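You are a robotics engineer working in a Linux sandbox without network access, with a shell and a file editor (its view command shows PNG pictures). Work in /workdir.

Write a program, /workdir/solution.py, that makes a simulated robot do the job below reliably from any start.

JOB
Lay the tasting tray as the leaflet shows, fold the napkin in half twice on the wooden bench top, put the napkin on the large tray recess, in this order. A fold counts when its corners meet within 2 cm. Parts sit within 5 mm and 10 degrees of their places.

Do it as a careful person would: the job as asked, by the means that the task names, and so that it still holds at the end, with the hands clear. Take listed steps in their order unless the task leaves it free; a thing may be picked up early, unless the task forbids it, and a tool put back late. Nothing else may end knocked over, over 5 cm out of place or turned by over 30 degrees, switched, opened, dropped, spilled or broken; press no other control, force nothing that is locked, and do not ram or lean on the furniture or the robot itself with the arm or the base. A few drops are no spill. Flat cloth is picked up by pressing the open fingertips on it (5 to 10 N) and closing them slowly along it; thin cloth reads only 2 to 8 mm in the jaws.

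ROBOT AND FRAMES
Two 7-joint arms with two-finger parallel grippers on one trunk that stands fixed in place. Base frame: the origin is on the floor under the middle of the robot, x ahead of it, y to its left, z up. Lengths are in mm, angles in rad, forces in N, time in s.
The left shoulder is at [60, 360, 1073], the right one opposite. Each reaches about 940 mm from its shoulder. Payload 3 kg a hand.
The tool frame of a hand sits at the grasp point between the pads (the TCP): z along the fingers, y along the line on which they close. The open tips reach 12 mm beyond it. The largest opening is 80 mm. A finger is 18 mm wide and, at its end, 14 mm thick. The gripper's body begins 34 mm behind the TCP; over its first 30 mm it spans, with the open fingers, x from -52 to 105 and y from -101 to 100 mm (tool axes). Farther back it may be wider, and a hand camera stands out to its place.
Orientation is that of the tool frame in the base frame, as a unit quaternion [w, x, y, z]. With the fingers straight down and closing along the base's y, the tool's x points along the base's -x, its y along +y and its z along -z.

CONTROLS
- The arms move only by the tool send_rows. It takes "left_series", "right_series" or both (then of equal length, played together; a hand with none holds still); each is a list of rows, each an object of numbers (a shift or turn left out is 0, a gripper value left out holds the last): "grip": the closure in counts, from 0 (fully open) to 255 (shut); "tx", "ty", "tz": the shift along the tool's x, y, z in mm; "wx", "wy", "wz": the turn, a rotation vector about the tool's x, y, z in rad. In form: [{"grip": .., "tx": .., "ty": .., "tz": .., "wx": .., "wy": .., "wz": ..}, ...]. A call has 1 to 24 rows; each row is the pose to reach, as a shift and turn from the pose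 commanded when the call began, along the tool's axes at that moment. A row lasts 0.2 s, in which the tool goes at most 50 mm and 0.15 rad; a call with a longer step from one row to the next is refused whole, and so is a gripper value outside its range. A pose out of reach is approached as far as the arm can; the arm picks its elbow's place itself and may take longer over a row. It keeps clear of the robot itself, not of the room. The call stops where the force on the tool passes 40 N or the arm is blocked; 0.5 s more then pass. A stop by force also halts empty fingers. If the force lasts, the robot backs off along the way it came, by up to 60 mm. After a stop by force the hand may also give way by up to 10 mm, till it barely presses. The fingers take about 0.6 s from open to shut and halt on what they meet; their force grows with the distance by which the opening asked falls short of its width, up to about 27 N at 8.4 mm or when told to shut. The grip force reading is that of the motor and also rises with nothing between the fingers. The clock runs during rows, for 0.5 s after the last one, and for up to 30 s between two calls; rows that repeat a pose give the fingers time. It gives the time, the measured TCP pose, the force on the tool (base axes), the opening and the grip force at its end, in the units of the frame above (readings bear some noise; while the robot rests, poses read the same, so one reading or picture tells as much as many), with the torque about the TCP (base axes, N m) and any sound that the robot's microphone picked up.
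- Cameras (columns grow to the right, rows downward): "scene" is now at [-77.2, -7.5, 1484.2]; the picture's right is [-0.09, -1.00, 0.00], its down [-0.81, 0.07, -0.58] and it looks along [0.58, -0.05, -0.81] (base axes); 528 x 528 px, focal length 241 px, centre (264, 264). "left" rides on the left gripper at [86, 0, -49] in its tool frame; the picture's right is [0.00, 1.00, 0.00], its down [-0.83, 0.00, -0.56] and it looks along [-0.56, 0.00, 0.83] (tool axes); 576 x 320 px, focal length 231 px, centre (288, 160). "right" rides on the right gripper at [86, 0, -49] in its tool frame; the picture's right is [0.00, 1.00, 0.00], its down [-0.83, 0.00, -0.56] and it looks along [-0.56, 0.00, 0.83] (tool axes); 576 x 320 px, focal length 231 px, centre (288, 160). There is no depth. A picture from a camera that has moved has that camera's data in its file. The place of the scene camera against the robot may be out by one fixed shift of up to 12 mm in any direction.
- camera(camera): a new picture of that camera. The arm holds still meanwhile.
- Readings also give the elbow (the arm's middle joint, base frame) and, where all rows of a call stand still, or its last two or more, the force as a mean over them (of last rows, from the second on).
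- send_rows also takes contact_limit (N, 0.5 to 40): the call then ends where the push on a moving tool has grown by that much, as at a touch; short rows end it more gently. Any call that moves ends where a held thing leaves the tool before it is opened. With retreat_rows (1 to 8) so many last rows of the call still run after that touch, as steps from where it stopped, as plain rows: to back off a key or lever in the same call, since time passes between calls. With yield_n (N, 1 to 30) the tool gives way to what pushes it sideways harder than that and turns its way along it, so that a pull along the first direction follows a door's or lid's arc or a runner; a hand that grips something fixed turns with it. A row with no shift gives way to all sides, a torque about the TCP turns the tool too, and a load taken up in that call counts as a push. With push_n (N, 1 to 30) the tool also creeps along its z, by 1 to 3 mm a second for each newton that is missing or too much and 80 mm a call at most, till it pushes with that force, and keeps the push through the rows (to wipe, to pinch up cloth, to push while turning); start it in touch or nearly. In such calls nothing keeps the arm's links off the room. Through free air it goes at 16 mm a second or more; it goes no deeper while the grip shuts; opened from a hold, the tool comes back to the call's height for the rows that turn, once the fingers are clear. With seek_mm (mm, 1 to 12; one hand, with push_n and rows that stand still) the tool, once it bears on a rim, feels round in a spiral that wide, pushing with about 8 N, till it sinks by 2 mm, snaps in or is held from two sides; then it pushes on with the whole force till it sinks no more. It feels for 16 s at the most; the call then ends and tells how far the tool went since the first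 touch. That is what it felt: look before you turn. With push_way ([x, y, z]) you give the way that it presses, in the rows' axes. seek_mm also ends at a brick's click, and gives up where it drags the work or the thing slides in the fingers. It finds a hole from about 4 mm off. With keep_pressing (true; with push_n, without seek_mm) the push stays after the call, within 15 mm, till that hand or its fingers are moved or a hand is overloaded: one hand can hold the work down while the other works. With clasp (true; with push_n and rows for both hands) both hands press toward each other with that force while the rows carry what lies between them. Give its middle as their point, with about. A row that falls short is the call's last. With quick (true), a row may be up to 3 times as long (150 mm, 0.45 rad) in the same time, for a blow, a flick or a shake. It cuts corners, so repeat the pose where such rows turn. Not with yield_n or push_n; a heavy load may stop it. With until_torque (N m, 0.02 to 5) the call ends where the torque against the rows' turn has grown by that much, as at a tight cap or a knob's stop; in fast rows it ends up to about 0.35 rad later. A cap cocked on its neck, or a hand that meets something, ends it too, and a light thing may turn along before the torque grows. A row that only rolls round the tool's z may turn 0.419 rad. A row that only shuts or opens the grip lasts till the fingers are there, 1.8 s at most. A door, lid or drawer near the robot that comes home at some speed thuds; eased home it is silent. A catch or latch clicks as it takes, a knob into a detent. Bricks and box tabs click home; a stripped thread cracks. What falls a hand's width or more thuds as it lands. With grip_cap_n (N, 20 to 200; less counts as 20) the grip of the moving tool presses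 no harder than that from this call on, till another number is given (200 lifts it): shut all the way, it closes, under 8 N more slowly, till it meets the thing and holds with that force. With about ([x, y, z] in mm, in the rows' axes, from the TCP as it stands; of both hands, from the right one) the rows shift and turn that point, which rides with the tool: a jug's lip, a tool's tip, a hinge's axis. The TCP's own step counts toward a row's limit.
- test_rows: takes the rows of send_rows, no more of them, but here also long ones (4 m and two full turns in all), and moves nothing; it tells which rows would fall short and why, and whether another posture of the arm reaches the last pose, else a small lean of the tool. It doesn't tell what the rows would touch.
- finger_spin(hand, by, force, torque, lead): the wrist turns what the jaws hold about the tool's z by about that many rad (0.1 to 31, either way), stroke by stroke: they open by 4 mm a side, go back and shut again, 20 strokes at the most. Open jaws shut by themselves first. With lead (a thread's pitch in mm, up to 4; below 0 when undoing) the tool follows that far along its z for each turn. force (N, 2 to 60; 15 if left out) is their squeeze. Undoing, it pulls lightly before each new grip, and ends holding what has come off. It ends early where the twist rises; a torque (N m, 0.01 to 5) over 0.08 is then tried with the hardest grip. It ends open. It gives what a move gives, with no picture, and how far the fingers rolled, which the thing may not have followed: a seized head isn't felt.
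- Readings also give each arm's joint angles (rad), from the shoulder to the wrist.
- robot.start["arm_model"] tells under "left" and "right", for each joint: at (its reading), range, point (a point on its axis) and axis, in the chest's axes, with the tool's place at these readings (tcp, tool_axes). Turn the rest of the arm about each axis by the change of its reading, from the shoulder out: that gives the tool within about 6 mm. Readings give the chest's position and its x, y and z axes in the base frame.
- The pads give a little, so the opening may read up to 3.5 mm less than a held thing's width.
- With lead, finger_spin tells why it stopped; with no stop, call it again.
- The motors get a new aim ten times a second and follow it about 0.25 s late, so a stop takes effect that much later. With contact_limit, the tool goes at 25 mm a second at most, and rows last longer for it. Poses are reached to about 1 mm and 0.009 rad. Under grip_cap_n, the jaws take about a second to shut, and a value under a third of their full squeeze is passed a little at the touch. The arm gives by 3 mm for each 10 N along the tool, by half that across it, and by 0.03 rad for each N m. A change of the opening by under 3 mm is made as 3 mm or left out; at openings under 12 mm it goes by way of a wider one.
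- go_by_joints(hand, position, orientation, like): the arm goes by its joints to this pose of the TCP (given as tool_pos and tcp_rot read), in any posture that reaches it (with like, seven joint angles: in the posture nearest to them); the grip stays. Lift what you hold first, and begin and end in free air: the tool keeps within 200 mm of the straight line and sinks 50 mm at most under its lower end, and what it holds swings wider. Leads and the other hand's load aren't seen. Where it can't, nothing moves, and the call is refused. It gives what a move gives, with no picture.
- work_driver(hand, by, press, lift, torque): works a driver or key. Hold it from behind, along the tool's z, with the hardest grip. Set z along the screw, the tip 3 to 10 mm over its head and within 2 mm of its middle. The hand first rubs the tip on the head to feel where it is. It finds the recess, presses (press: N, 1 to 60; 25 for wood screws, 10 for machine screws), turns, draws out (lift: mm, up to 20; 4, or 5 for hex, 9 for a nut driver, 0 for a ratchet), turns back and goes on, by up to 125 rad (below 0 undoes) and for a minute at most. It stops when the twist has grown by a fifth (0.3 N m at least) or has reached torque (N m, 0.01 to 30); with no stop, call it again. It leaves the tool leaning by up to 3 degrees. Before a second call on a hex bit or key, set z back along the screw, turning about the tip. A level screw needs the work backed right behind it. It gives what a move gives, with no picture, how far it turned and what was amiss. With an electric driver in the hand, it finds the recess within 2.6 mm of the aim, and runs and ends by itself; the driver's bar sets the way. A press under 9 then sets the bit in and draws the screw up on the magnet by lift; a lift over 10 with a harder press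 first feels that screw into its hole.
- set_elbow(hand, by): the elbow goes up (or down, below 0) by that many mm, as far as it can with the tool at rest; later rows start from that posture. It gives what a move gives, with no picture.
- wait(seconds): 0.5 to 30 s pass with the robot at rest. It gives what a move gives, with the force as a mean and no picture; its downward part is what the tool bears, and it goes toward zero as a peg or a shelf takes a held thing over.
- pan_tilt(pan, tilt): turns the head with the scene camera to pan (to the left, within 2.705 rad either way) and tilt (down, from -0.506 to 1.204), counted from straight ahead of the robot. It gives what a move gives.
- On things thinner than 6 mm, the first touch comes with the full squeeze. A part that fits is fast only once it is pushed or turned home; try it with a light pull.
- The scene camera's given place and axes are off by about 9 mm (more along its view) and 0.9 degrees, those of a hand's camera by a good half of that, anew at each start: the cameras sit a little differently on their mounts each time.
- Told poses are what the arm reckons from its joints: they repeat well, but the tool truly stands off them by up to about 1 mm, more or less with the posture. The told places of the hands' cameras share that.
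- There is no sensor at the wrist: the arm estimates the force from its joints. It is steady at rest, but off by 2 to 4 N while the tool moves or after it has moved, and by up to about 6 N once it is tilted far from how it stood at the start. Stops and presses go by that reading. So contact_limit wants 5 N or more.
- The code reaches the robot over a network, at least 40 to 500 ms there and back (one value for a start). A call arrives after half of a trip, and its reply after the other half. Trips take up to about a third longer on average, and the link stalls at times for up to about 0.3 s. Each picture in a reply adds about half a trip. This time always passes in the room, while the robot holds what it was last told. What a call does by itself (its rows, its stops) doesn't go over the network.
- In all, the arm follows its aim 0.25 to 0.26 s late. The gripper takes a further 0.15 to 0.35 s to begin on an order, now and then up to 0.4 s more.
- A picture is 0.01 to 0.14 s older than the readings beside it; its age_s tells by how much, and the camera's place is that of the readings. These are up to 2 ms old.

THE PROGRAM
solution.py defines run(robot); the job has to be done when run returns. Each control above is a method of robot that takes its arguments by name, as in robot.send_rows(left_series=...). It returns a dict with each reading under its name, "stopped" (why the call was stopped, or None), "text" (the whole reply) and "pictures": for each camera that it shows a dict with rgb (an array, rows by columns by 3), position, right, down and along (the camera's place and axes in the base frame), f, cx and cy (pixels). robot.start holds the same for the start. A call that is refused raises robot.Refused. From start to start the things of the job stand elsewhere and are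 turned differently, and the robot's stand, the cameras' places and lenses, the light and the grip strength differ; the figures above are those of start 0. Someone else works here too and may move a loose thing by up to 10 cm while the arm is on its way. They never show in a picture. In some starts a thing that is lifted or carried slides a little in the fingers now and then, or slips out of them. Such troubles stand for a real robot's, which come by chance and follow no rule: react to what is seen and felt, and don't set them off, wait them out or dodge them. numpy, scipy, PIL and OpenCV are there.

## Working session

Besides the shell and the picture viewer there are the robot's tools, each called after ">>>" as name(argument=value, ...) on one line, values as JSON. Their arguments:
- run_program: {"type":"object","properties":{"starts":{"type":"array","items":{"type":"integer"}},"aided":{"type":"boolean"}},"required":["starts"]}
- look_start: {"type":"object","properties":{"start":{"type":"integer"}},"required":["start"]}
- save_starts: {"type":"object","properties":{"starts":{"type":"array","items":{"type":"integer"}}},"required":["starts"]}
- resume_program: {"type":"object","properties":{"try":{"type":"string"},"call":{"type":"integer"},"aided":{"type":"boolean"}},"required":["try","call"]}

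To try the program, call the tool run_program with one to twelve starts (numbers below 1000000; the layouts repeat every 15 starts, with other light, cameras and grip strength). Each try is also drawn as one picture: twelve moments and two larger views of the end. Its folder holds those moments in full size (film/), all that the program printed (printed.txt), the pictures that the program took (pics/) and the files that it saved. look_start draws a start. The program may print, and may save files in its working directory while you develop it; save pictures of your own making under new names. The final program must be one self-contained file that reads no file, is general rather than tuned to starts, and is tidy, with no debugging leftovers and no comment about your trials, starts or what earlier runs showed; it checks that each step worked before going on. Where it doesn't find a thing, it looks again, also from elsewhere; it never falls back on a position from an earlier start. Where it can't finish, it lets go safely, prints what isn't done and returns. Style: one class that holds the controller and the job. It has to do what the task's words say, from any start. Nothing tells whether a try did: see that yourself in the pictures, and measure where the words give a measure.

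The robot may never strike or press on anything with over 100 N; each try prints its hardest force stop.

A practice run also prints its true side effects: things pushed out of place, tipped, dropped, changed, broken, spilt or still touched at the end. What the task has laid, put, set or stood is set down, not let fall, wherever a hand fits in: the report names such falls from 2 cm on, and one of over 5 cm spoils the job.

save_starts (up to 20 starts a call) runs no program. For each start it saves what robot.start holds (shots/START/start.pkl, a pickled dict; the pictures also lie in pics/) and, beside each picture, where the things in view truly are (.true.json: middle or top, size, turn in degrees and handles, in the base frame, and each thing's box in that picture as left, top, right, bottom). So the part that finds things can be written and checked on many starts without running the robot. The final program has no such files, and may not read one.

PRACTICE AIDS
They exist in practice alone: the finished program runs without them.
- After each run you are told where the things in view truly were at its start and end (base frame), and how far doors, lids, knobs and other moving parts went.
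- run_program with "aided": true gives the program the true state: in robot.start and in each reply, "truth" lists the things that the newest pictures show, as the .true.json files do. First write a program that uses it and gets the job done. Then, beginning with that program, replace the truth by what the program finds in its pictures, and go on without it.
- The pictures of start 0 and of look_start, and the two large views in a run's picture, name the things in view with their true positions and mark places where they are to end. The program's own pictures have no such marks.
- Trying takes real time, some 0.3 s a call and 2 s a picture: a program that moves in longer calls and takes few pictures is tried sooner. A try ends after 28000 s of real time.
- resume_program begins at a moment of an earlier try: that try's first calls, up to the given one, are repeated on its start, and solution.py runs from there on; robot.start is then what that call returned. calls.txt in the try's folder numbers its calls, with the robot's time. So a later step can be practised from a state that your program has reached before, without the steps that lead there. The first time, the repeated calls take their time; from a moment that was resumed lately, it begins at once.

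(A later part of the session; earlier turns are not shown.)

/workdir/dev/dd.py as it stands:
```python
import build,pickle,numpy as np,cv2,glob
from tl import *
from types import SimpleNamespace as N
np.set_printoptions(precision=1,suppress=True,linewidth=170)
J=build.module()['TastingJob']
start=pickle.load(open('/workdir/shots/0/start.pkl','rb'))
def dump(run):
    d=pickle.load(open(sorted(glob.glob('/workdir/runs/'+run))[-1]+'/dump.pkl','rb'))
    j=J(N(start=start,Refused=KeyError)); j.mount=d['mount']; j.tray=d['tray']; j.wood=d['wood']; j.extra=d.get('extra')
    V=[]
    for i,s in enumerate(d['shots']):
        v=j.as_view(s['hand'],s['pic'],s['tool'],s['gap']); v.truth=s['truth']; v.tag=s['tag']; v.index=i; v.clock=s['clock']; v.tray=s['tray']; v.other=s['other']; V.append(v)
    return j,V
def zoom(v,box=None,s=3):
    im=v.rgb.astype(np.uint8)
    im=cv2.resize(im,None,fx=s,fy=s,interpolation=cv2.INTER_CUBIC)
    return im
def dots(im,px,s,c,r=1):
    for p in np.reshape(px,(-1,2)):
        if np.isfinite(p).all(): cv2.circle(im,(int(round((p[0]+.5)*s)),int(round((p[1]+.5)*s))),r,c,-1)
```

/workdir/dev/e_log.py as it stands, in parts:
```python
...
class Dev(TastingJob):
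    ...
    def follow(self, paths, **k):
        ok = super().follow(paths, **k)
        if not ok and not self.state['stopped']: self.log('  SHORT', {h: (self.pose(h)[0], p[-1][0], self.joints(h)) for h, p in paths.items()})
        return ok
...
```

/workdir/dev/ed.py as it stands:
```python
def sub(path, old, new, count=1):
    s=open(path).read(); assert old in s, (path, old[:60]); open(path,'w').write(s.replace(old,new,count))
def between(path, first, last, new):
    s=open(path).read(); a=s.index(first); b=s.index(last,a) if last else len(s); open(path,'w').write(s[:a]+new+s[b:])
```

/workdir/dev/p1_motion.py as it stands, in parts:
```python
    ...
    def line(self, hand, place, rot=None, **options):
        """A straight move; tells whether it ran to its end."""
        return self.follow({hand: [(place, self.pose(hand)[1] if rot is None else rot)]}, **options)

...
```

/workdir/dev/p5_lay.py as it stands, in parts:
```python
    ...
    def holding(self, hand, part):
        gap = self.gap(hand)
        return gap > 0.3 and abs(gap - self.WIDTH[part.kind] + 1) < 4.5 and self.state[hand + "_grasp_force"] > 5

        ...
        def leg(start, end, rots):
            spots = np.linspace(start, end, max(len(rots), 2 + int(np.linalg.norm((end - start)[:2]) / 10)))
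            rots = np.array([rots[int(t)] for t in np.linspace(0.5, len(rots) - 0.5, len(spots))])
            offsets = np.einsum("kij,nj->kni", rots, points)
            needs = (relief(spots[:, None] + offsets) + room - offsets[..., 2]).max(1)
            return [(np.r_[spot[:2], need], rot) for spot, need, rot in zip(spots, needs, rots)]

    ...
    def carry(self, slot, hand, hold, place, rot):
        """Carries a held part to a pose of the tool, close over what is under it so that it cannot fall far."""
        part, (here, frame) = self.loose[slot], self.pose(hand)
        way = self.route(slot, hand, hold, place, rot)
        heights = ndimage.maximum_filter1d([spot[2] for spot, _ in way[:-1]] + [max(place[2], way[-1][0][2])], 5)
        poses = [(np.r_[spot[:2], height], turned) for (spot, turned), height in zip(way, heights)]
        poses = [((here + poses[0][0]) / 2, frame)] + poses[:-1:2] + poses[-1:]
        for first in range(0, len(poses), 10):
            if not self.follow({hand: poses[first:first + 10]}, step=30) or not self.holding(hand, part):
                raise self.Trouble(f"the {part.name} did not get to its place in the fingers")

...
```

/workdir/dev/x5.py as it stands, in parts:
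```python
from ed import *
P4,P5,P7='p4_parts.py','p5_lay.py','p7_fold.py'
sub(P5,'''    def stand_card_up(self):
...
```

>>> run_program(starts=[4,22,28,31], aided=true)

```text
start 4: the program ran to its end; ended at 284 s after 167 calls; force stops 0; side effects: none; picture: runs/065_start4/film.png
truly, at the start (base frame, mm): tasting tray middle [800.0, -234.0, 747.0], turned -87.0 degrees; flavour card middle [593.0, 83.0, 773.0], turned -107.0 degrees; iced petit four middle [627.0, -184.0, 763.0], turned -86.0 degrees; iced petit four middle [728.0, 38.0, 758.0], turned -138.0 degrees; iced petit four middle [600.0, -265.0, 763.0], turned -76.0 degrees; iced petit four middle [575.0, -31.0, 761.0], turned -74.0 degrees; cake fork middle [597.0, -411.0, 746.0], turned 11.0 degrees; cake fork middle [645.0, -391.0, 746.0], turned 6.0 degrees; napkin middle [822.0, 156.0, 758.0], its own corners [[801.0, 248.0, 741.0], [767.0, 168.0, 741.0], [824.0, -15.0, 741.0], [858.0, 207.0, 743.0]], 31% lying open; wooden bench top top [874.0, 320.0, 740.0], turned -90.0 degrees; large tray recess top [794.0, -133.0, 749.0], turned -87.0 degrees; sample plate middle [627.0, -145.0, 743.0], turned -90.0 degrees; clothes peg middle [642.0, 345.0, 748.0], turned -10.0 degrees
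truly, at the end (base frame, mm): tasting tray middle [796.0, -235.0, 747.0], turned -87.0 degrees; flavour card middle [879.0, -331.0, 782.0], turned -87.0 degrees; iced petit four middle [627.0, -184.0, 763.0], turned -86.0 degrees; iced petit four middle [728.0, 38.0, 758.0], turned -138.0 degrees; iced petit four middle [600.0, -265.0, 763.0], turned -76.0 degrees; iced petit four middle [575.0, -31.0, 761.0], turned -74.0 degrees; cake fork middle [597.0, -411.0, 746.0], turned 11.0 degrees; cake fork middle [645.0, -391.0, 746.0], turned 6.0 degrees; napkin middle [822.0, 156.0, 758.0], its own corners [[801.0, 248.0, 741.0], [767.0, 168.0, 741.0], [824.0, -15.0, 741.0], [858.0, 207.0, 743.0]], 31% lying open; wooden bench top top [874.0, 320.0, 740.0], turned -90.0 degrees; large tray recess top [791.0, -133.0, 749.0], turned -87.0 degrees; sample plate middle [627.0, -145.0, 743.0], turned -90.0 degrees; leaflet middle [1058.0, -50.0, 873.0], turned -89.0 degrees; clothes peg middle [642.0, 345.0, 748.0], turned -10.0 degrees

start 22: the program ran to its end; ended at 249 s after 168 calls; force stops 0; side effects: none; picture: runs/065_start22/film.png
truly, at the start (base frame, mm): tasting tray middle [794.0, -167.0, 747.0], turned -90.0 degrees; flavour card middle [689.0, 221.0, 773.0], turned -78.0 degrees; iced petit four middle [616.0, -33.0, 763.0], turned -145.0 degrees; iced petit four middle [582.0, 67.0, 762.0], turned -64.0 degrees; iced petit four middle [627.0, -160.0, 763.0], turned -86.0 degrees; iced petit four middle [726.0, 131.0, 757.0], turned -85.0 degrees; cake fork middle [601.0, -288.0, 746.0], turned 2.0 degrees; cake fork middle [645.0, -303.0, 746.0], turned -1.0 degrees; napkin middle [820.0, 261.0, 756.0], its own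 corners [[786.0, 373.0, 741.0], [776.0, 286.0, 741.0], [840.0, 144.0, 741.0], [935.0, 329.0, 741.0]], 37% lying open; wooden bench top top [874.0, 420.0, 740.0], turned -90.0 degrees; large tray recess top [794.0, -65.0, 749.0], turned -90.0 degrees; sample plate middle [626.0, -45.0, 743.0], turned -89.0 degrees; clothes peg middle [642.0, 445.0, 748.0], turned -10.0 degrees
truly, at the end (base frame, mm): tasting tray middle [791.0, -166.0, 747.0], turned -91.0 degrees; flavour card middle [869.0, -268.0, 782.0], turned -91.0 degrees; iced petit four middle [616.0, -33.0, 763.0], turned -145.0 degrees; iced petit four middle [582.0, 67.0, 762.0], turned -64.0 degrees; iced petit four middle [627.0, -160.0, 763.0], turned -86.0 degrees; iced petit four middle [726.0, 131.0, 757.0], turned -85.0 degrees; cake fork middle [601.0, -288.0, 746.0], turned 2.0 degrees; cake fork middle [645.0, -303.0, 746.0], turned -1.0 degrees; napkin middle [820.0, 261.0, 756.0], its own corners [[786.0, 373.0, 741.0], [776.0, 286.0, 741.0], [840.0, 144.0, 741.0], [935.0, 329.0, 741.0]], 37% lying open; wooden bench top top [874.0, 420.0, 740.0], turned -90.0 degrees; large tray recess top [792.0, -64.0, 749.0], turned -91.0 degrees; leaflet middle [1024.0, -72.0, 873.0], turned -91.0 degrees; sample plate middle [626.0, -45.0, 743.0], turned -89.0 degrees; clothes peg middle [642.0, 445.0, 748.0], turned -10.0 degrees

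start 28: the program ran to its end; ended at 524 s after 338 calls; force stops 0; side effects: none; picture: runs/065_start28/film.png
truly, at the start (base frame, mm): tasting tray middle [823.0, -243.0, 747.0], turned -87.0 degrees; flavour card middle [622.0, 136.0, 773.0], turned -87.0 degrees; iced petit four middle [598.0, -51.0, 763.0], turned 70.0 degrees; iced petit four middle [684.0, 110.0, 758.0], turned -48.0 degrees; iced petit four middle [650.0, -261.0, 763.0], turned 79.0 degrees; iced petit four middle [647.0, -119.0, 763.0], turned -26.0 degrees; cake fork middle [560.0, -189.0, 746.0], turned 180.0 degrees; cake fork middle [610.0, -376.0, 746.0], turned 153.0 degrees; napkin middle [808.0, 212.0, 757.0], its own corners [[813.0, 298.0, 742.0], [771.0, 222.0, 741.0], [844.0, 77.0, 741.0], [897.0, 252.0, 741.0]], 26% lying open; wooden bench top top [874.0, 320.0, 740.0], turned -90.0 degrees; large tray recess top [817.0, -142.0, 749.0], turned -87.0 degrees; clothes peg middle [642.0, 345.0, 748.0], turned -10.0 degrees
truly, at the end (base frame, mm): tasting tray middle [821.0, -243.0, 747.0], turned -87.0 degrees; flavour card middle [905.0, -340.0, 782.0], turned -87.0 degrees; iced petit four middle [598.0, -51.0, 763.0], turned 70.0 degrees; iced petit four middle [684.0, 110.0, 758.0], turned -48.0 degrees; iced petit four middle [650.0, -261.0, 763.0], turned 79.0 degrees; iced petit four middle [647.0, -119.0, 763.0], turned -26.0 degrees; cake fork middle [560.0, -189.0, 746.0], turned 180.0 degrees; cake fork middle [610.0, -376.0, 746.0], turned 153.0 degrees; napkin middle [808.0, 212.0, 757.0], its own corners [[813.0, 298.0, 742.0], [771.0, 222.0, 741.0], [844.0, 77.0, 741.0], [897.0, 252.0, 741.0]], 26% lying open; wooden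 bench top top [874.0, 320.0, 740.0], turned -90.0 degrees; large tray recess top [815.0, -142.0, 749.0], turned -87.0 degrees; leaflet middle [1064.0, -174.0, 873.0], turned -91.0 degrees; sample plate middle [627.0, -145.0, 743.0], turned -90.0 degrees; clothes peg middle [642.0, 345.0, 748.0], turned -10.0 degrees

start 31: the program ran to its end; ended at 432 s after 316 calls; force stops 0; side effects: none; picture: runs/065_start31/film.png
truly, at the start (base frame, mm): tasting tray middle [841.0, -161.0, 747.0], turned -91.0 degrees; flavour card middle [689.0, 195.0, 773.0], turned -77.0 degrees; iced petit four middle [628.0, -145.0, 763.0], turned 91.0 degrees; iced petit four middle [603.0, 19.0, 761.0], turned -89.0 degrees; iced petit four middle [671.0, -231.0, 763.0], turned 85.0 degrees; iced petit four middle [628.0, -48.0, 763.0], turned 78.0 degrees; cake fork middle [594.0, -339.0, 746.0], turned 163.0 degrees; cake fork middle [692.0, -365.0, 746.0], turned 1.0 degrees; napkin middle [769.0, 231.0, 757.0], its own corners [[746.0, 321.0, 742.0], [732.0, 242.0, 749.0], [831.0, 117.0, 741.0], [781.0, 278.0, 761.0]], 25% lying open; wooden bench top top [874.0, 370.0, 740.0], turned -90.0 degrees; large tray recess top [843.0, -59.0, 749.0], turned -91.0 degrees; sample plate middle [654.0, -90.0, 743.0], turned -91.0 degrees; clothes peg middle [642.0, 395.0, 748.0], turned -10.0 degrees
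truly, at the end (base frame, mm): tasting tray middle [835.0, -161.0, 747.0], turned -92.0 degrees; flavour card middle [910.0, -262.0, 782.0], turned -92.0 degrees; iced petit four middle [628.0, -145.0, 763.0], turned 91.0 degrees; iced petit four middle [603.0, 19.0, 761.0], turned -89.0 degrees; iced petit four middle [671.0, -231.0, 763.0], turned 85.0 degrees; iced petit four middle [628.0, -48.0, 763.0], turned 78.0 degrees; cake fork middle [594.0, -339.0, 746.0], turned 163.0 degrees; cake fork middle [692.0, -365.0, 746.0], turned 1.0 degrees; napkin middle [769.0, 231.0, 757.0], its own corners [[746.0, 321.0, 742.0], [732.0, 242.0, 749.0], [831.0, 117.0, 741.0], [781.0, 278.0, 761.0]], 25% lying open; wooden bench top top [874.0, 370.0, 740.0], turned -90.0 degrees; large tray recess top [839.0, -59.0, 749.0], turned -92.0 degrees; leaflet middle [1085.0, -53.0, 873.0], turned -90.0 degrees; sample plate middle [654.0, -90.0, 743.0], turned -91.0 degrees; clothes peg middle [642.0, 395.0, 748.0], turned -10.0 degrees
```

```bash
cd /workdir/runs; for d in 065_start4 065_start22 065_start28; do echo "== $d"; grep -vE "route|carried|inspect|search|STOP" $d/log.txt | cut -c1-140; done
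```

```text
== 065_start4
72 pick card right True cost 0.0 [-0.  -0.3  9.7] pitch 0 lean 17 gap 1.5 25.6
94 FOOT off -3 False [-1.3  0.7  4.9] [-0.8, -0.9, -0.4]
96      6     True [-4.8  1.   5.3] [2.9, -0.7, 0.6] [  66.4 -103.8   38.4] 17
100      8 lim False [-4.3  1.   4.7] [0.7, 0.1, 0.1] [  66.4 -103.8   38.4] 17
101      2     True [-6.8  0.3 10.3] [0.3, 0.9, -0.4] [  63.4 -103.6   43.4] 16
103      1     True [-2.2  2.6  8.2] [0.5, -0.6, -1.1] [  68.5 -101.9   41.4] 17
105      1     True [-2.9  3.   9. ] [0.4, -0.8, -1.0] [  67.5 -101.8   42.4] 17
106      1     True [-3.4  2.3  8.9] [1.7, -0.1, -1.2] [  67.5 -102.8   42.4] 17
109      8 lim False [-1.3  2.1  3.5] [0.5, -0.7, 0.8] [  69.5 -101.9   37.4] 17
111      6     True [-4.7  2.3  3.6] [0.2, 1.3, 0.5] [  65.5 -101.7   36.4] 17
114      7 lim True [-4.1  2.3  0.9] [0.6, -0.9, 2.3] [  66.5 -101.8   34.4] 17
114   card before release [  66.5 -101.8   34.4] 17 [  62.2 -101.1   48.5]
130 seated card True [ 0.2 -2.   1.3] 0.94 err [-0.7  0.1  1.2] yaw 0 tilt 0/0
158 pick card right True cost 12.0 [-0.  -0.2  8.8] pitch 0 lean 17 gap 1.7 20.9
174 FOOT off 2 False [-0.5 -0.6  5.6] [0.1, 0.0, 0.3]
176      6     True [-4.9  0.1  5.9] [2.9, -1.3, 0.2] [ 66.6 -98.4  38.4] 18
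179      8 lim True [-3.6 -0.9  4.6] [-1.3, -2.2, 4.8] [ 67.6 -98.4  36.4] 17
181      2     True [-5.6 -0.2  6.7] [0.7, -1.0, -0.3] [ 65.6 -98.3  38.4] 17
182      1     True [-2.7  2.2  8.7] [0.8, -0.6, -1.6] [ 67.8 -95.4  40.4] 17
185      8 lim False [-1.7  2.2  5.9] [0.1, 0.3, 0.4] [ 69.8 -95.5  38.4] 17
188      6     True [-5.6  2.4  6.1] [1.2, 0.5, -0.6] [ 65.8 -95.3  38.4] 17
191      8 lim True [-4.7  2.   5.1] [-0.4, -0.4, 4.9] [ 66.8 -95.4  37.4] 17
193      2     True [-6.5  1.7  7. ] [2.2, -0.9, -0.7] [ 64.7 -96.3  39.4] 17
194      1     True [-2.3 -2.   8.7] [0.1, -0.1, -0.2] [ 68.5 -99.5  41.4] 17
196      1     True [-3.  -2.1  8.8] [-1.1, 0.2, -1.0] [  68.5 -100.5   41.4] 17
197      1     True [-2.6 -2.8  8.9] [-0.5, -0.3, 0.0] [  68.5 -100.5   41.4] 17
200      8 lim False [-1.2 -2.3  6.2] [-0.9, 0.3, 1.4] [  69.5 -100.5   38.4] 17
203      6     True [-5.5 -3.   6.3] [0.2, -0.3, 0.5] [  65.5 -100.3   38.4] 17
206      8 lim True [-4.4 -2.6  3. ] [0.4, -0.4, 2.7] [  66.5 -100.4   34.4] 17
206   card before release [  66.5 -100.4   34.4] 17 [  62.2 -100.8   49.7]
221 seated card True [0.  0.6 1.1] 0.91 err [-0.8 -0.1  1. ] yaw -0 tilt 0/0
250 pick card right True cost 12.0 [-0.  -0.8  9.4] pitch 0 lean 17 gap 1.7 22.7
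263 FOOT off 0 False [-0.3 -0.5  4.6] [-0.1, -0.8, 0.2]
265      6     True [-4.  -0.4  4.4] [2.7, -0.5, 0.4] [  66.9 -101.    36.4] 17
268      7 lim True [-3.4  0.1  2.1] [1.9, -0.5, 2.6] [  68.  -100.1   33.4] 17
268   card before release [  68.  -100.1   33.4] 17 [  63.  -100.9   49.4]
284 seated card True [ 0.  -0.4  1. ] 0.88 err [-0.6  0.1  0.9] yaw -1 tilt 0/0
284 DONE
== 065_start22
63 pick card right True cost 12.0 [0.  0.3 9.5] pitch 0 lean 17 gap 1.6 25.3
84 FOOT off 3 False [-0.7 -0.2  5.4] [-2.1, -1.6, 0.8]
86      6     True [-5.2 -0.2  5.6] [-0.6, -0.9, 0.8] [ 65.7 -95.8  38.8] 17
88      8 lim False [-4.8 -0.3  5.5] [-1.9, -0.6, 3.6] [ 65.7 -95.8  38.8] 17
90      3     True [-7.7 -0.3 10. ] [-0.3, -1.3, -0.1] [ 62.7 -95.8  43.8] 17
91      1     True [-2.9  2.   8.6] [-0.9, -0.2, -0.4] [ 67.7 -93.8  42.8] 17
92      1     True [-1.8  3.4  9. ] [-0.7, -0.3, -0.8] [ 68.7 -92.8  42.8] 17
93      1     True [-2.9  2.1  8.8] [0.1, 0.8, 0.0] [ 67.7 -93.8  42.8] 17
95      8 lim False [-1.5  2.2  5.3] [-1.2, -1.5, 0.9] [ 68.7 -93.8  38.8] 17
97      6     True [-5.5  1.6  5.5] [-0.3, -0.4, -0.2] [ 64.7 -93.8  38.8] 17
100      8 lim False [-4.9  2.9  5.3] [-0.5, 0.2, -0.1] [ 65.7 -92.8  38.8] 17
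102      3     True [-6.9  2.4 10.9] [-1.6, 0.3, -1.4] [ 63.7 -93.8  44.8] 17
103      1     True [-3.4 -2.7  8. ] [-1.9, -0.8, 0.2] [ 67.7 -98.8  41.8] 17
104      1     True [-2.2 -2.5  9.1] [-0.7, 0.5, 1.7] [ 68.7 -97.8  42.8] 17
105      1     True [-2.3 -2.5  8.9] [-1.7, 0.4, 0.3] [ 68.7 -98.8  42.8] 17
107      8 lim True [-1.  -2.4  0.3] [-2.4, -1.0, 2.4] [ 69.7 -98.8  33.8] 17
110      7     True [-4.3 -2.4  1.3] [1.7, -0.1, 1.8] [ 66.7 -98.8  34.8] 17
112      9 lim True [-3.6 -2.1  0.3] [-1.5, -1.0, 7.2] [ 66.7 -97.8  33.8] 17
112   card before release [ 66.7 -97.8  33.8] 17 [ 62.8 -99.   47.7]
126 seated card True [0.4 1.6 0.5] 0.88 err [-0.  -0.6 -0. ] yaw -0 tilt 0/1
151 pick card right True cost 12.0 [-0.  -0.2  9.2] pitch 0 lean 17 gap 1.6 24.6
163 FOOT off 0 False [-0.3  0.3  3.9] [-3.0, 1.2, 2.3]
164      6     True [-3.8  0.2  4.1] [1.6, -0.8, 0.9] [ 66.6 -99.4  37.8] 18
167      8 lim False [-3.3  0.1  1.2] [1.7, 1.6, 2.1] [ 67.6 -99.4  33.8] 18
167   card before release [ 67.6 -99.4  33.8] 18 [  63.2 -100.2   48.3]
180 seated card True [ 0.5 -0.3  0.3] 0.88 err [ 0.1 -1.  -0.3] yaw -0 tilt 0/1
206 pick card right True cost 12.0 [-0.  -0.1  9.2] pitch 0 lean 17 gap 1.6 25.0
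219 FOOT off -3 False [ 0.2 -0.4  4.9] [-1.0, -1.0, 2.2]
221      6     True [-3.8 -0.7  5.5] [1.6, 0.0, 2.4] [  66.6 -103.4   38.8] 17
224      8 lim True [-3.1  0.7  3.9] [-1.0, -1.0, 8.5] [  67.6 -102.4   37.8] 18
225      3     True [-5.   0.7  5.8] [-0.4, -2.4, -0.8] [  65.6 -102.4   39.8] 17
226      1     True [-3.7  2.3  8.6] [0.9, -0.2, 0.2] [  67.6 -101.4   41.8] 17
227      1     True [-2.6  2.   8.4] [-0.4, 1.0, 0.4] [  68.6 -101.3   41.8] 17
228      1     True [-2.6  2.2  8.7] [-0.5, 1.1, 0.4] [  68.6 -101.3   42.8] 17
231      8 lim False [-0.2  2.4  4.3] [-0.4, -0.5, 1.4] [  70.6 -100.3   37.8] 17
233      6     True [-4.4  2.4  4.9] [0.7, -0.2, 0.6] [  66.6 -100.4   37.8] 17
236      9 lim True [-3.2  2.2  0.9] [-0.9, -0.3, 5.5] [  67.6 -100.4   34.8] 17
236   card before release [  67.6 -100.4   34.8] 17 [  63.3 -101.    48.1]
249 seated card True [ 0.3 -1.4  0.5] 0.92 err [-0.1 -0.9 -0. ] yaw 1 tilt 0/1
249 DONE
== 065_start28
63 pick card right True cost 0.0 [0.  0.2 9.2] pitch 0 lean 17 gap 1.8 17.6
84 FOOT off 3 True [ 0.3 -0.3  1.9] [0.6, 0.9, 3.1]
86      8     True [-4.1 -0.3  1.2] [0.8, 1.7, 0.3] [ 67.5 -89.9  37.5] 19
88      7 lim True [-3.1 -0.7  1.2] [0.0, 0.8, 4.7] [ 67.5 -89.9  36.5] 19
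88   card before release [ 67.5 -89.9  36.5] 19 [ 54.8 -97.6  76.4]
95   HOLD changed card [0.  0.2 9.2] [ 0.   0.2 38.5]
103 seated card False [ 2.2 -3.4  0.7] 0.54 err [  2.3 -12.5  -2.5] yaw 3 tilt 4/6
141 pick card right True cost 12.0 [0.  0.3 9.3] pitch 0 lean 17 gap 1.8 18.0
144   SHORT {'right': (array([ 888.6, -331. ,  830.3]), array([ 882.6, -336.7,  834. ]), array([ 0. ,  1.4,  0. ,  0.5, -0. ,  1.2, -1.6]))}
144 TROUBLE the card did not get to its place in the fingers
144 NOTE the card did not get to its place in the fingers
180 pick card right True cost 12.0 [-0.  -0.3  9.1] pitch 0 lean 17 gap 1.8 17.6
183   SHORT {'right': (array([ 877.9, -331.5,  829.8]), array([ 883.2, -336.6,  833.8]), array([-0. ,  1.4,  0.2,  0.5, -0.2,  1.2, -1.6]))}
183 TROUBLE the card did not get to its place in the fingers
183 NOTE the card did not get to its place in the fingers
219 pick card right True cost 12.0 [0.  0.6 9.1] pitch 0 lean 17 gap 1.8 17.8
232 FOOT off 3 False [-0.8  0.1  5.6] [-1.8, 2.4, 3.2]
234      7     True [-4.9  0.1  6. ] [-0.7, 0.4, 2.8] [ 65.9 -96.6  39.5] 17
237      8 lim False [-4.1  0.5  6.2] [-1.2, 0.7, 3.1] [ 66.9 -96.7  39.5] 17
238      3     True [-6.8 -0.4 10.8] [-0.6, 0.1, -0.1] [ 63.9 -97.5  43.5] 17
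240      1     True [-3.1  3.8  8.8] [1.5, 0.7, 1.1] [ 68.1 -93.8  41.5] 17
241      1     True [-2.4  2.1  8.8] [0.7, 0.9, 0.5] [ 68.  -94.8  41.5] 17
242      1     True [-2.4  2.4  8.7] [0.7, 0.5, 0.3] [ 68.  -94.8  41.5] 17
244      8 lim False [-0.8  1.2  5.5] [1.4, -0.2, 1.4] [ 70.  -95.9  38.5] 17
246      7     True [-4.8  1.8  5.9] [3.7, -1.0, 2.4] [ 66.  -95.6  38.5] 18
249      8 lim False [-4.6  2.   5.9] [2.0, -0.2, 2.6] [ 66.  -94.6  38.5] 17
250      3     True [-6.9  1.8 12.2] [-0.3, -0.1, 1.8] [ 64.  -95.5  44.5] 17
252      1     True [-2.5 -1.9  7.2] [1.3, -0.7, 1.2] [ 67.8 -98.8  40.5] 17
252      1     True [-2.6 -3.3  9.3] [0.4, 1.1, 0.0] [  67.7 -100.8   41.5] 17
254      1     True [-2.3 -2.1  8.8] [0.1, -0.3, 0.6] [ 68.8 -98.8  41.5] 17
256      8 lim True [-0.5 -2.5  1.1] [-1.1, -0.4, 4.2] [ 69.7 -99.9  33.5] 16
259      8     True [-3.8 -2.7  1.3] [3.3, -1.6, 4.7] [ 66.7 -99.7  34.5] 18
261      8 lim True [-3.5 -2.2  0.6] [1.0, -1.7, 9.5] [ 67.7 -99.8  33.5] 17
261   card before release [ 67.7 -99.8  33.5] 17 [ 63.  -98.7  47.6]
275 seated card True [0.  0.4 0.8] 0.88 err [-0.9  0.4  0.6] yaw 0 tilt 0/0
301 pick card right True cost 12.0 [-0.  -0.4  8.4] pitch 0 lean 17 gap 1.8 17.3
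303   SHORT {'right': (array([ 887.3, -338.8,  828.8]), array([ 882. , -339.8,  833.1]), array([-0.1,  1.4,  0.3,  0.5, -0.3,  1.2, -1.5]))}
303 TROUBLE the card did not get to its place in the fingers
303 NOTE the card did not get to its place in the fingers
306   SHORT {'right': (array([ 885. , -339.5,  800.7]), array([ 887.3, -338.8,  758.7]), array([-0. ,  1.4,  0.1,  0.4, -0.1,  1.2, -1.6]))}
340 pick card right True cost 12.0 [0.  0.1 8.7] pitch 0 lean 17 gap 1.8 17.7
359 FOOT off 0 False [-1.   0.6  4.7] [2.0, -0.4, 3.0]
361      6     True [-4.6  0.1  4.9] [5.2, 0.7, 0.3] [  67.2 -100.3   37.5] 18
363      8 lim True [-4.   0.1  1.8] [4.9, -0.5, 3.6] [  67.2 -100.3   34.5] 18
363   card before release [  67.2 -100.3   34.5] 18 [ 60.  -99.9  57. ]
370   HOLD changed card [0.  0.1 8.7] [ 0.   0.1 17.6]
377 seated card True [0.9 0.1 0.3] 0.90 err [0.4 0.2 0.1] yaw 0 tilt 0/1
401 pick card right True cost 12.0 [0.  0.3 9. ] pitch 0 lean 17 gap 1.8 18.5
403   SHORT {'right': (array([ 887.4, -340.8,  829.7]), array([ 881.3, -342.8,  833.7]), array([-0. ,  1.3,  0.1,  0.5, -0.2,  1.2, -1.6]))}
403 TROUBLE the card did not get to its place in the fingers
403 NOTE the card did not get to its place in the fingers
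441 pick card right True cost 12.0 [0.  0.3 9.4] pitch 0 lean 17 gap 1.8 17.7
444   SHORT {'right': (array([ 876.5, -342.8,  829.8]), array([ 881.3, -342.7,  834.1]), array([ 0. ,  1.3,  0. ,  0.5, -0. ,  1.2, -1.6]))}
444 TROUBLE the card did not get to its place in the fingers
444 NOTE the card did not get to its place in the fingers
480 pick card right True cost 12.0 [0.  0.5 9.5] pitch 0 lean 17 gap 1.8 17.8
494 FOOT off -3 False [-1.3 -0.2  6. ] [1.7, -1.2, 0.7]
496      6     True [-5.6 -0.   6.7] [1.2, -0.3, 0.6] [  65.9 -103.2   38.5] 17
498      9 lim False [-5.2  0.   6.6] [0.8, 0.5, 0.4] [  65.9 -103.2   38.5] 17
500      2     True [-7.6  1.2 11.7] [2.1, -0.3, 0.4] [  63.9 -103.1   44.5] 17
501      1     True [-3.1  1.7  8.8] [2.4, 0.2, 0.9] [  68.  -101.4   41.5] 17
502      1     True [-2.1  2.3  8.3] [0.8, -0.2, 0.5] [  69.  -100.4   40.5] 17
503      1     True [-3.1  2.8  8.6] [1.4, 0.0, 1.0] [  68.  -100.4   40.5] 17
505      8 lim True [0.  2.3 1.5] [-3.6, 0.1, 3.8] [  71.  -101.5   33.5] 16
508      7     True [-3.1  2.4  1.5] [3.7, 1.2, 2.6] [  68.  -101.4   33.5] 18
510      7 lim True [-2.7  2.3  0.8] [2.2, 1.8, 6.6] [  69.  -101.4   33.5] 18
510   card before release [  69.  -101.4   33.5] 18 [  63.7 -100.3   48.2]
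524 seated card True [ 0.6 -1.3  0.3] 0.93 err [-0.4 -0.2  0.1] yaw 0 tilt 0/1
524 DONE
```

```bash
cd /workdir/dev; python3 - <<'E'
from ed import *
sub('p5_lay.py','''            if not self.follow({hand: poses[first:first + 10]}, step=30) or not self.holding(hand, part):
                raise''','''            leg = poses[first:first + 10]
            arrived = self.follow({hand: leg}, step=30) or (not self.state["stopped"] and self.line(hand, *leg[-1], step=10))
            if not arrived or not self.holding(hand, part):
                raise''')
E
sed -n 66,315p p4_parts.py; cat t_l.py t_n.py
```

```text
        return Record(name=name, kind=kind, place=np.array(place, float), rot=self.turn("z", yaw), support=0.0)

    def hull_points(self, kind):
        half, radius = self.SHAPES[kind]
        ways = self.unit([w for w in itertools.product((0, 1), repeat=3) if any(w)])
        return np.concatenate([(np.array(half) - radius + radius * ways) * signs
                               for signs in itertools.product((-1, 1), repeat=3)])

    def outline(self, view, part):
        """Points along a part's outline in the picture (part frame), their pixels and outward normals."""
        corners = self.hull_points(part.kind)
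        pixels = self.project(view, part.place + corners @ part.rot.T)
        order = cv2.convexHull(pixels.astype(np.float32), returnPoints=False).ravel()
        points, normals = [], []
        for a, b in zip(order, np.roll(order, -1)):
            count = min(int(np.linalg.norm(pixels[b] - pixels[a]) / 3), 14)
            normal = self.unit(pixels[b] - pixels[a])[::-1] * [1, -1]
            for t in (np.arange(count) + 0.5) / max(count, 1):
                points.append(corners[a] + t * (corners[b] - corners[a]))
                normals.append(normal * np.sign(normal @ (pixels[a] - pixels.mean(0))))
        points = np.array(points).reshape(-1, 3)
        return points, self.project(view, part.place + points @ part.rot.T), np.array(normals).reshape(-1, 2)

    def pearls(self, view, part):
        """The pixel of the ring of sugar pearls on a cake's top, or None."""
        patch = self.grid((-15, -15), (15.1, 15.1), 0.75, self.SHAPES["cake"][0][2] + 0.8)
        inside = np.linalg.norm(patch[..., :2], axis=-1) < 15
        pixels = self.project(view, part.place + patch[inside] @ part.rot.T)
        white = np.log(self.sample(view.smooth[..., 2], pixels) + 10)
        white -= np.median(white)
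        peak = np.percentile(white, 97)
        if peak < 0.07 or self.sample(view.clear, pixels).mean() < 0.8:
            return None
        weights = np.clip(white / peak - 0.3, 0, 0.4)
        middle = weights @ patch[inside] / weights.sum()
        spread = np.sqrt(weights @ np.sum((patch[inside] - middle) ** 2, 1) / weights.sum())
        return self.project(view, part.place + part.rot @ middle) if 4 < spread < 8 else None

    def fit_part(self, part, views, slack, reaches=(5, 3, 2), frame=None):
        """A part with its pose fitted to its outline in the pictures. slack gives how far it may well be
        shifted along, and turned about, the axes of frame. Its support is the share of the outline seen."""
        frame = np.eye(3) if frame is None else frame
        fitted = Record(**vars(part))
        values = np.zeros(6)
        top = np.array([0, 0, self.SHAPES["cake"][0][2] + 0.8])

        def posed(values):
            return part.place + frame @ values[:3], cv2.Rodrigues(frame @ np.radians(values[3:]))[0] @ part.rot

        for index, reach in enumerate(reaches):
            edges, marks, total = [], [], 0
            for view in views:
                points, pixels, normals = self.outline(view, fitted)
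                if len(points) == 0:
                    continue
                scale = max(1.0, view.f / np.linalg.norm(fitted.place - view.place) / 1.3)
                span = np.ceil(reach * scale) if index < len(reaches) - 1 else reach
                likeness = self.likeness(view, part.name)
                offsets, slopes = self.edge_offsets(view, pixels, normals, span, likeness, -1)
                good = slopes > 0.08
                if part.name == "chocolate":
                    good &= ~self.shows_tray_wood(view, pixels + 3 * normals)
                if index == len(reaches) - 1:
                    offsets, slopes = self.edge_offsets(view, pixels, normals, span, np.sqrt(view.smooth), 0)
                    good = (slopes > 0.25) & (self.sample(likeness, pixels - 3.5 * normals) > 0.25)
                total += np.sum(self.sample(view.clear, pixels + (span + 1) * normals) > 0.99)
                edges.append((view, points[good], (pixels + offsets[:, None] * normals)[good], normals[good]))
                ring = self.pearls(view, fitted) if part.kind == "cake" else None
                if ring is not None:
                    marks.append((view, ring))

            def misses(values):
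                place, rot = posed(values)
                return np.concatenate([np.zeros(0)] + [
                    np.sum((self.project(view, place + points @ rot.T) - found) * normals, 1)
                    for view, points, found, normals in edges])

            def residuals(values):
                place, rot = posed(values)
                rings = [np.tile(self.project(view, place + rot @ top) - ring, 20 if part.name == "chocolate" else 6)
                         for view, ring in marks]
                return np.concatenate([misses(values), *rings, np.tile(0.7 * values / slack, 4)])

            values = least_squares(residuals, values, loss="cauchy", f_scale=reach / 2.5, max_nfev=25).x
            fitted.place, fitted.rot = posed(values)
            fitted.support = float(np.sum(np.abs(misses(values)) < 1.3) / max(total, 15))
            fitted.pearls = len(marks)
        return fitted

    def onto_tray(self, view, place):
        """A place reckoned for a part on the bench, put right along the line of sight if it is on the tray."""
        raised = self.on_level(view, self.project(view, place), place[2] + self.TRAY_BASE)
        return raised if (np.abs(self.to_tray(raised)[:2]) < self.TRAY_HALF).all() else place

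    def bench_window(self, cell, height, near=None, reach=150):
        """Level points over the part of the bench where things may be, or around a point."""
        low, high = self.tray[:2] + [-320, -330], self.tray[:2] + [130, 640]
        if near is not None:
            low, high = np.maximum(low, near[:2] - reach), np.minimum(high, near[:2] + reach)
        return self.grid(low, high, cell, height)

    @staticmethod
    def ring_mean(image, inner, outer):
        offsets = np.arange(-int(outer), int(outer) + 1)
        distance = np.hypot(offsets[:, None], offsets[None, :])
        kernel = ((distance >= inner) & (distance <= outer)).astype(np.float32)
        return cv2.filter2D(image, -1, kernel / kernel.sum(), borderType=cv2.BORDER_CONSTANT)

    def shows_tray_wood(self, view, pixels):
        """Whether the pixels look onto the tray's dark wood, which is as brown as the chocolate cake."""
        local = self.to_tray(self.on_level(view, pixels, self.tray[2]))[..., :2]
        recess = np.array(self.HOLLOWS["napkin"])
        return (np.abs(local) < self.TRAY_HALF + 7).all(-1) & ~(np.abs(local - recess[:2]) < recess[2:] - 7).all(-1)

    def find_cake(self, view, name, near=None):
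        """The named cake in a picture, or None."""
        cell, half = 1.5, self.STANCE["cake"]
        points = self.bench_window(cell, self.bench + 2 * half + 4, near)
        pixels = self.project(view, points)
        seen = self.sample(view.clear, pixels)
        like = self.sample(self.likeness(view, name), pixels) * seen
        guesses = []
        if name == "chocolate":
            white = np.log(self.sample(view.smooth[..., 2], pixels) + 10)
            rim = self.ring_mean(white, 10.5 / cell, 16.5 / cell)
            rough = np.sqrt(np.abs(self.ring_mean(white ** 2, 10.5 / cell, 16.5 / cell) - rim ** 2))
            dots = (self.ring_mean(white, 0, 8 / cell) - rim - 2 * rough) * self.ring_mean(like, 10.5 / cell, 16 / cell)
            peak = np.unravel_index(np.argmax(dots), dots.shape)
            if dots[peak] > 0.1:
                guesses += [(points[peak], yaw) for yaw in (0, 30, 60)]
            seen = seen * ~self.shows_tray_wood(view, pixels)
        body = self.ring_mean(like * seen, 0, 19 / cell) - self.ring_mean(like * seen, 48 / cell, 54 / cell)
        peak = np.unravel_index(np.argmax(body), body.shape)
        if body[peak] > 0.35:
            window = tuple(slice(max(k - 55, 0), k + 56) for k in peak)
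            evidence = ((like - 0.4) * seen)[window].astype(np.float32)
            best = (-np.inf,)
            for yaw in range(0, 90, 10):
                corners = points[peak] - half * self.UP + self.hull_points("cake") @ self.turn("z", yaw).T
                shadow = (self.on_level(view, self.project(view, corners), points[peak][2]) - points[peak]) / cell
                kernel = np.zeros((81, 81), np.float32)
                cv2.fillConvexPoly(kernel, cv2.convexHull(np.round(shadow[:, 1::-1] + 40).astype(np.int32)), 1.0)
                scores = cv2.filter2D(evidence, -1, kernel, borderType=cv2.BORDER_CONSTANT)
                spot = np.unravel_index(np.argmax(scores), scores.shape)
                best = max(best, (scores[spot], points[window][spot], yaw), key=lambda entry: entry[0])
            guesses.append(best[1:])
        fits = [self.fit_part(self.new_part(name, top - half * self.UP, yaw), [view], np.array([8, 8, 4, 5, 5, 20]))
                for top, yaw in guesses]
        fits = [fit for fit in fits if fit.support > 0.55 or (fit.pearls and fit.support > 0.15)]
        return max(fits, key=lambda fit: fit.support + 0.3 * fit.pearls, default=None)

    def find_forks(self, view):
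        """All forks in a picture; a fork's x runs toward its tines."""
        points = self.bench_window(1.0, self.bench + 9)
        like = self.sample(self.likeness(view, "fork") * view.clear, self.project(view, points))
        blobs = cv2.morphologyEx((like > 0.45).astype(np.uint8), cv2.MORPH_OPEN, np.ones((6, 6), np.uint8))
        labels, count = ndimage.label(blobs)
        forks = []
        for label in range(1, count + 1):
            cells = points[labels == label]
            if not 450 < len(cells) < 2000:
                continue
            middle = cells.mean(0)
            way = np.linalg.svd(cells - middle, full_matrices=False)[2][0]
            reach = (cells - middle) @ way
            if not 62 < np.ptp(reach) < 98:
                continue
            fork = self.new_part("fork", self.onto_tray(view, np.r_[middle[:2], self.bench + 6]), self.heading(way))
            fork = self.fit_part(fork, [view], np.array([10, 10, 2, 0.5, 0.5, 15]))

            def metal(sign):
                neck = np.array([(sign * x, y, -2) for y in (0, -11, 11) for x in range(42, 68, 2)], float)
                cool = self.sample(self.tones(view)[..., 1], self.project(view, fork.place + neck @ fork.rot.T))
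                light = self.sample(self.tones(view)[..., 2], self.project(view, fork.place + neck @ fork.rot.T))
                both = np.stack([cool, 0.4 * light], -1).reshape(3, -1, 2)
                return np.linalg.norm(both[0] - both[1:], axis=-1).min(0).mean()

            ahead, behind = metal(1), metal(-1)
            if behind > ahead:
                fork.rot = fork.rot @ self.turn("z", 180)
            fork.sure = max(ahead, behind) > 1.6 * min(ahead, behind) + 0.02
            if fork.support > 0.5:
                forks.append(fork)
        return forks

    @staticmethod
    def card_pattern(left, up):
        """The tones of the card's front at points that lie so far left of and above the paper's middle."""
        pattern = np.zeros(left.shape + (3,), np.float32)
        pattern[(np.abs(left) < 44) & (np.abs(up) < 27.8)] = (-0.02, 0.18, 0.05)
        pattern[(np.abs(left) < 44) & (np.abs(up + 33.8) <= 6)] = (-0.01, -0.05, -0.2)
        for y, z, tone in ((35.7, 3.2, (-0.15, -0.2, 0.0)), (-5.8, 3.2, (0.3, 0.12, -0.25)),
                           (35.7, -11.1, (-0.24, 0.03, -0.1)), (-5.8, -11.1, (0.08, -0.12, -0.9))):
            pattern[(np.abs(left - y) < 4.1) & (np.abs(up - z) < 4.1)] = tone
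        return cv2.GaussianBlur(pattern, (0, 0), 0.7)

    def matches(self, view, points, pattern):
        """How well a pattern of tones fits at each place of a plane of points. The napkin counts as bare bench."""
        if not hasattr(view, "plain"):
            view.plain = self.tones(view) * (view.clear * (1 - self.likeness(view, "napkin")))[..., None]
        seen = self.sample(view.plain, self.project(view, points))
        return sum(weight * cv2.matchTemplate(np.ascontiguousarray(seen[..., k]), np.ascontiguousarray(pattern[..., k]),
                                              cv2.TM_CCOEFF_NORMED) for k, weight in enumerate((0.45, 0.3, 0.25)))

    def standing_card(self, view, near, reach):
        """The card if it stands facing the camera, or None; its x runs away from the reader."""
        cell = 2.0
        left, up = np.meshgrid(np.arange(-52, 52.1, cell), np.arange(-36, 36.1, cell))
        pattern = self.card_pattern(left, up)
        window = self.bench_window(4.0, self.bench + self.STANCE["card"], near, reach)
        middle, (deep, wide) = window.mean((0, 1)), np.ptp(window[..., :2], axis=(0, 1)) / 2
        strip = np.stack(np.broadcast_arrays(0.0, np.arange(-wide - 52, wide + 52, cell)[None, :], up[:, :1]), -1)
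        best = (0.0, middle, 0)
        for yaw in range(-48, 49, 12):
            rot = self.turn("z", yaw)
            extent = abs(deep * rot[0, 0]) + abs(wide * rot[1, 0])
            for depth in np.arange(-extent, extent, 5.0):
                points = middle + (strip + [depth, 0, 0]) @ rot.T
                if (points[0, 0] - view.place) @ rot[:, 0] < 40:
                    continue
                scores = self.matches(view, points, pattern)[0]
                column = int(np.argmax(scores))
                if scores[column] > best[0]:
                    best = (scores[column], points[len(up) // 2, column + left.shape[1] // 2], yaw)
        card = self.new_part("card", self.onto_tray(view, best[1]), best[2])
        card = self.fit_part(card, [view], np.array([8, 8, 0.5, 0.3, 0.3, 15]))
        return card if best[0] > 0.48 and card.support > 0.45 else None

    def fallen_card(self, view, near, reach):
        """The card if it has toppled and lies flat or leans on something, or None; its x runs from its foot to its top."""
        cell, best = 2.0, (0.0, near, np.eye(3))
        for (height, slope), yaw in itertools.product(((2, 0), (15, 22)), range(0, 360, 10)):
            middle, rot = self.over_bench(near, height), self.turn("z", yaw) @ self.turn("y", -slope)
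            patch, points = (middle + self.grid((-more - 46, -more - 52), (more + 38, more + 52), cell, 0.0)
                             @ self.turn("z", yaw).T for more in (0, reach))
            ways = patch - view.place
            local = (view.place + ways * ((middle - view.place) @ rot[:, 2]) / (ways @ rot[:, 2:]) - middle) @ rot
            scores = self.matches(view, points, self.card_pattern(local[..., 1], local[..., 0]))
            row, column = np.unravel_index(np.argmax(scores), scores.shape)
            if scores[row, column] > best[0]:
                best = (scores[row, column], points[row + 23, column + 26], rot)
        card = self.new_part("fallen card", best[1], 0)
        card.rot = best[2]
        card = self.fit_part(card, [view], self.LYING_SLACK[card.kind], (8, 5, 3, 2), card.rot)
        return card if best[0] > 0.37 and card.support > (0.82 if best[0] > 0.55 else 0.95) else None

    def find_card(self, view, near, reach=110):
        """The card in a picture, standing or not, or None."""
        card = self.standing_card(view, near, reach)
        return card if card and card.support > 0.72 else self.fallen_card(view, near, reach) or card
from dd import *
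import time,build
src=build.source().replace("        return card if best[0] > 0.55 and card.support > 0.82 else None","        print('   best %.2f'%best[0],self.to_tray(best[1]),'%.0f %.0f'%(self.heading(best[2][:,0]),np.degrees(np.arcsin(best[2][2,0]))),'fit',self.to_tray(card.place),'%.0f %.0f sup %.2f'%(self.heading(card.rot[:,0]),np.degrees(np.arcsin(card.rot[2,0])),card.support))\n        return card if best[0] > 0.55 and card.support > 0.82 else None")
g={}; exec(src,g); J.fallen_card=g['TastingJob'].fallen_card
j,V=dump('057_start34')
for v in V:
    if 337<v.clock<362 and v.hand=='right':
        j.tray=v.tray; T=[t for t in v.truth if 'card' in t['name']]
        if not T: continue
        t=T[0]; near=j.seat('card').place; t0=time.time()
        c=j.find_card(v,near)
        print(int(v.clock),j.to_tray(t['centre']),t['tilt'],None if c is None else (c.kind,j.to_tray(c.place),j.heading(c.rot[:,0]),np.degrees(np.arcsin(c.rot[2,0])),c.support),'%.1f'%(time.time()-t0))
from dd import *
import sys
n=0
for s in sys.argv[1:]:
    j,V=dump(s)
    for v in V:
        T=[t for t in v.truth if 'card' in t['name']]
        if v.tray is None or not any(k in v.tag for k in ('search_for','inspect','check_seated')) or v.index%2: continue
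        j.tray=v.tray; near=j.on_level(v,v.centre,j.bench+20)
        c=j.fallen_card(v,near,150); n+=1
        if c is not None: print(s,int(v.clock),v.tag,c.place,'%.0f %.2f'%(np.degrees(np.arcsin(c.rot[2,0])),c.support),[(t['centre'],t['tilt']) for t in T])
print(n)
```

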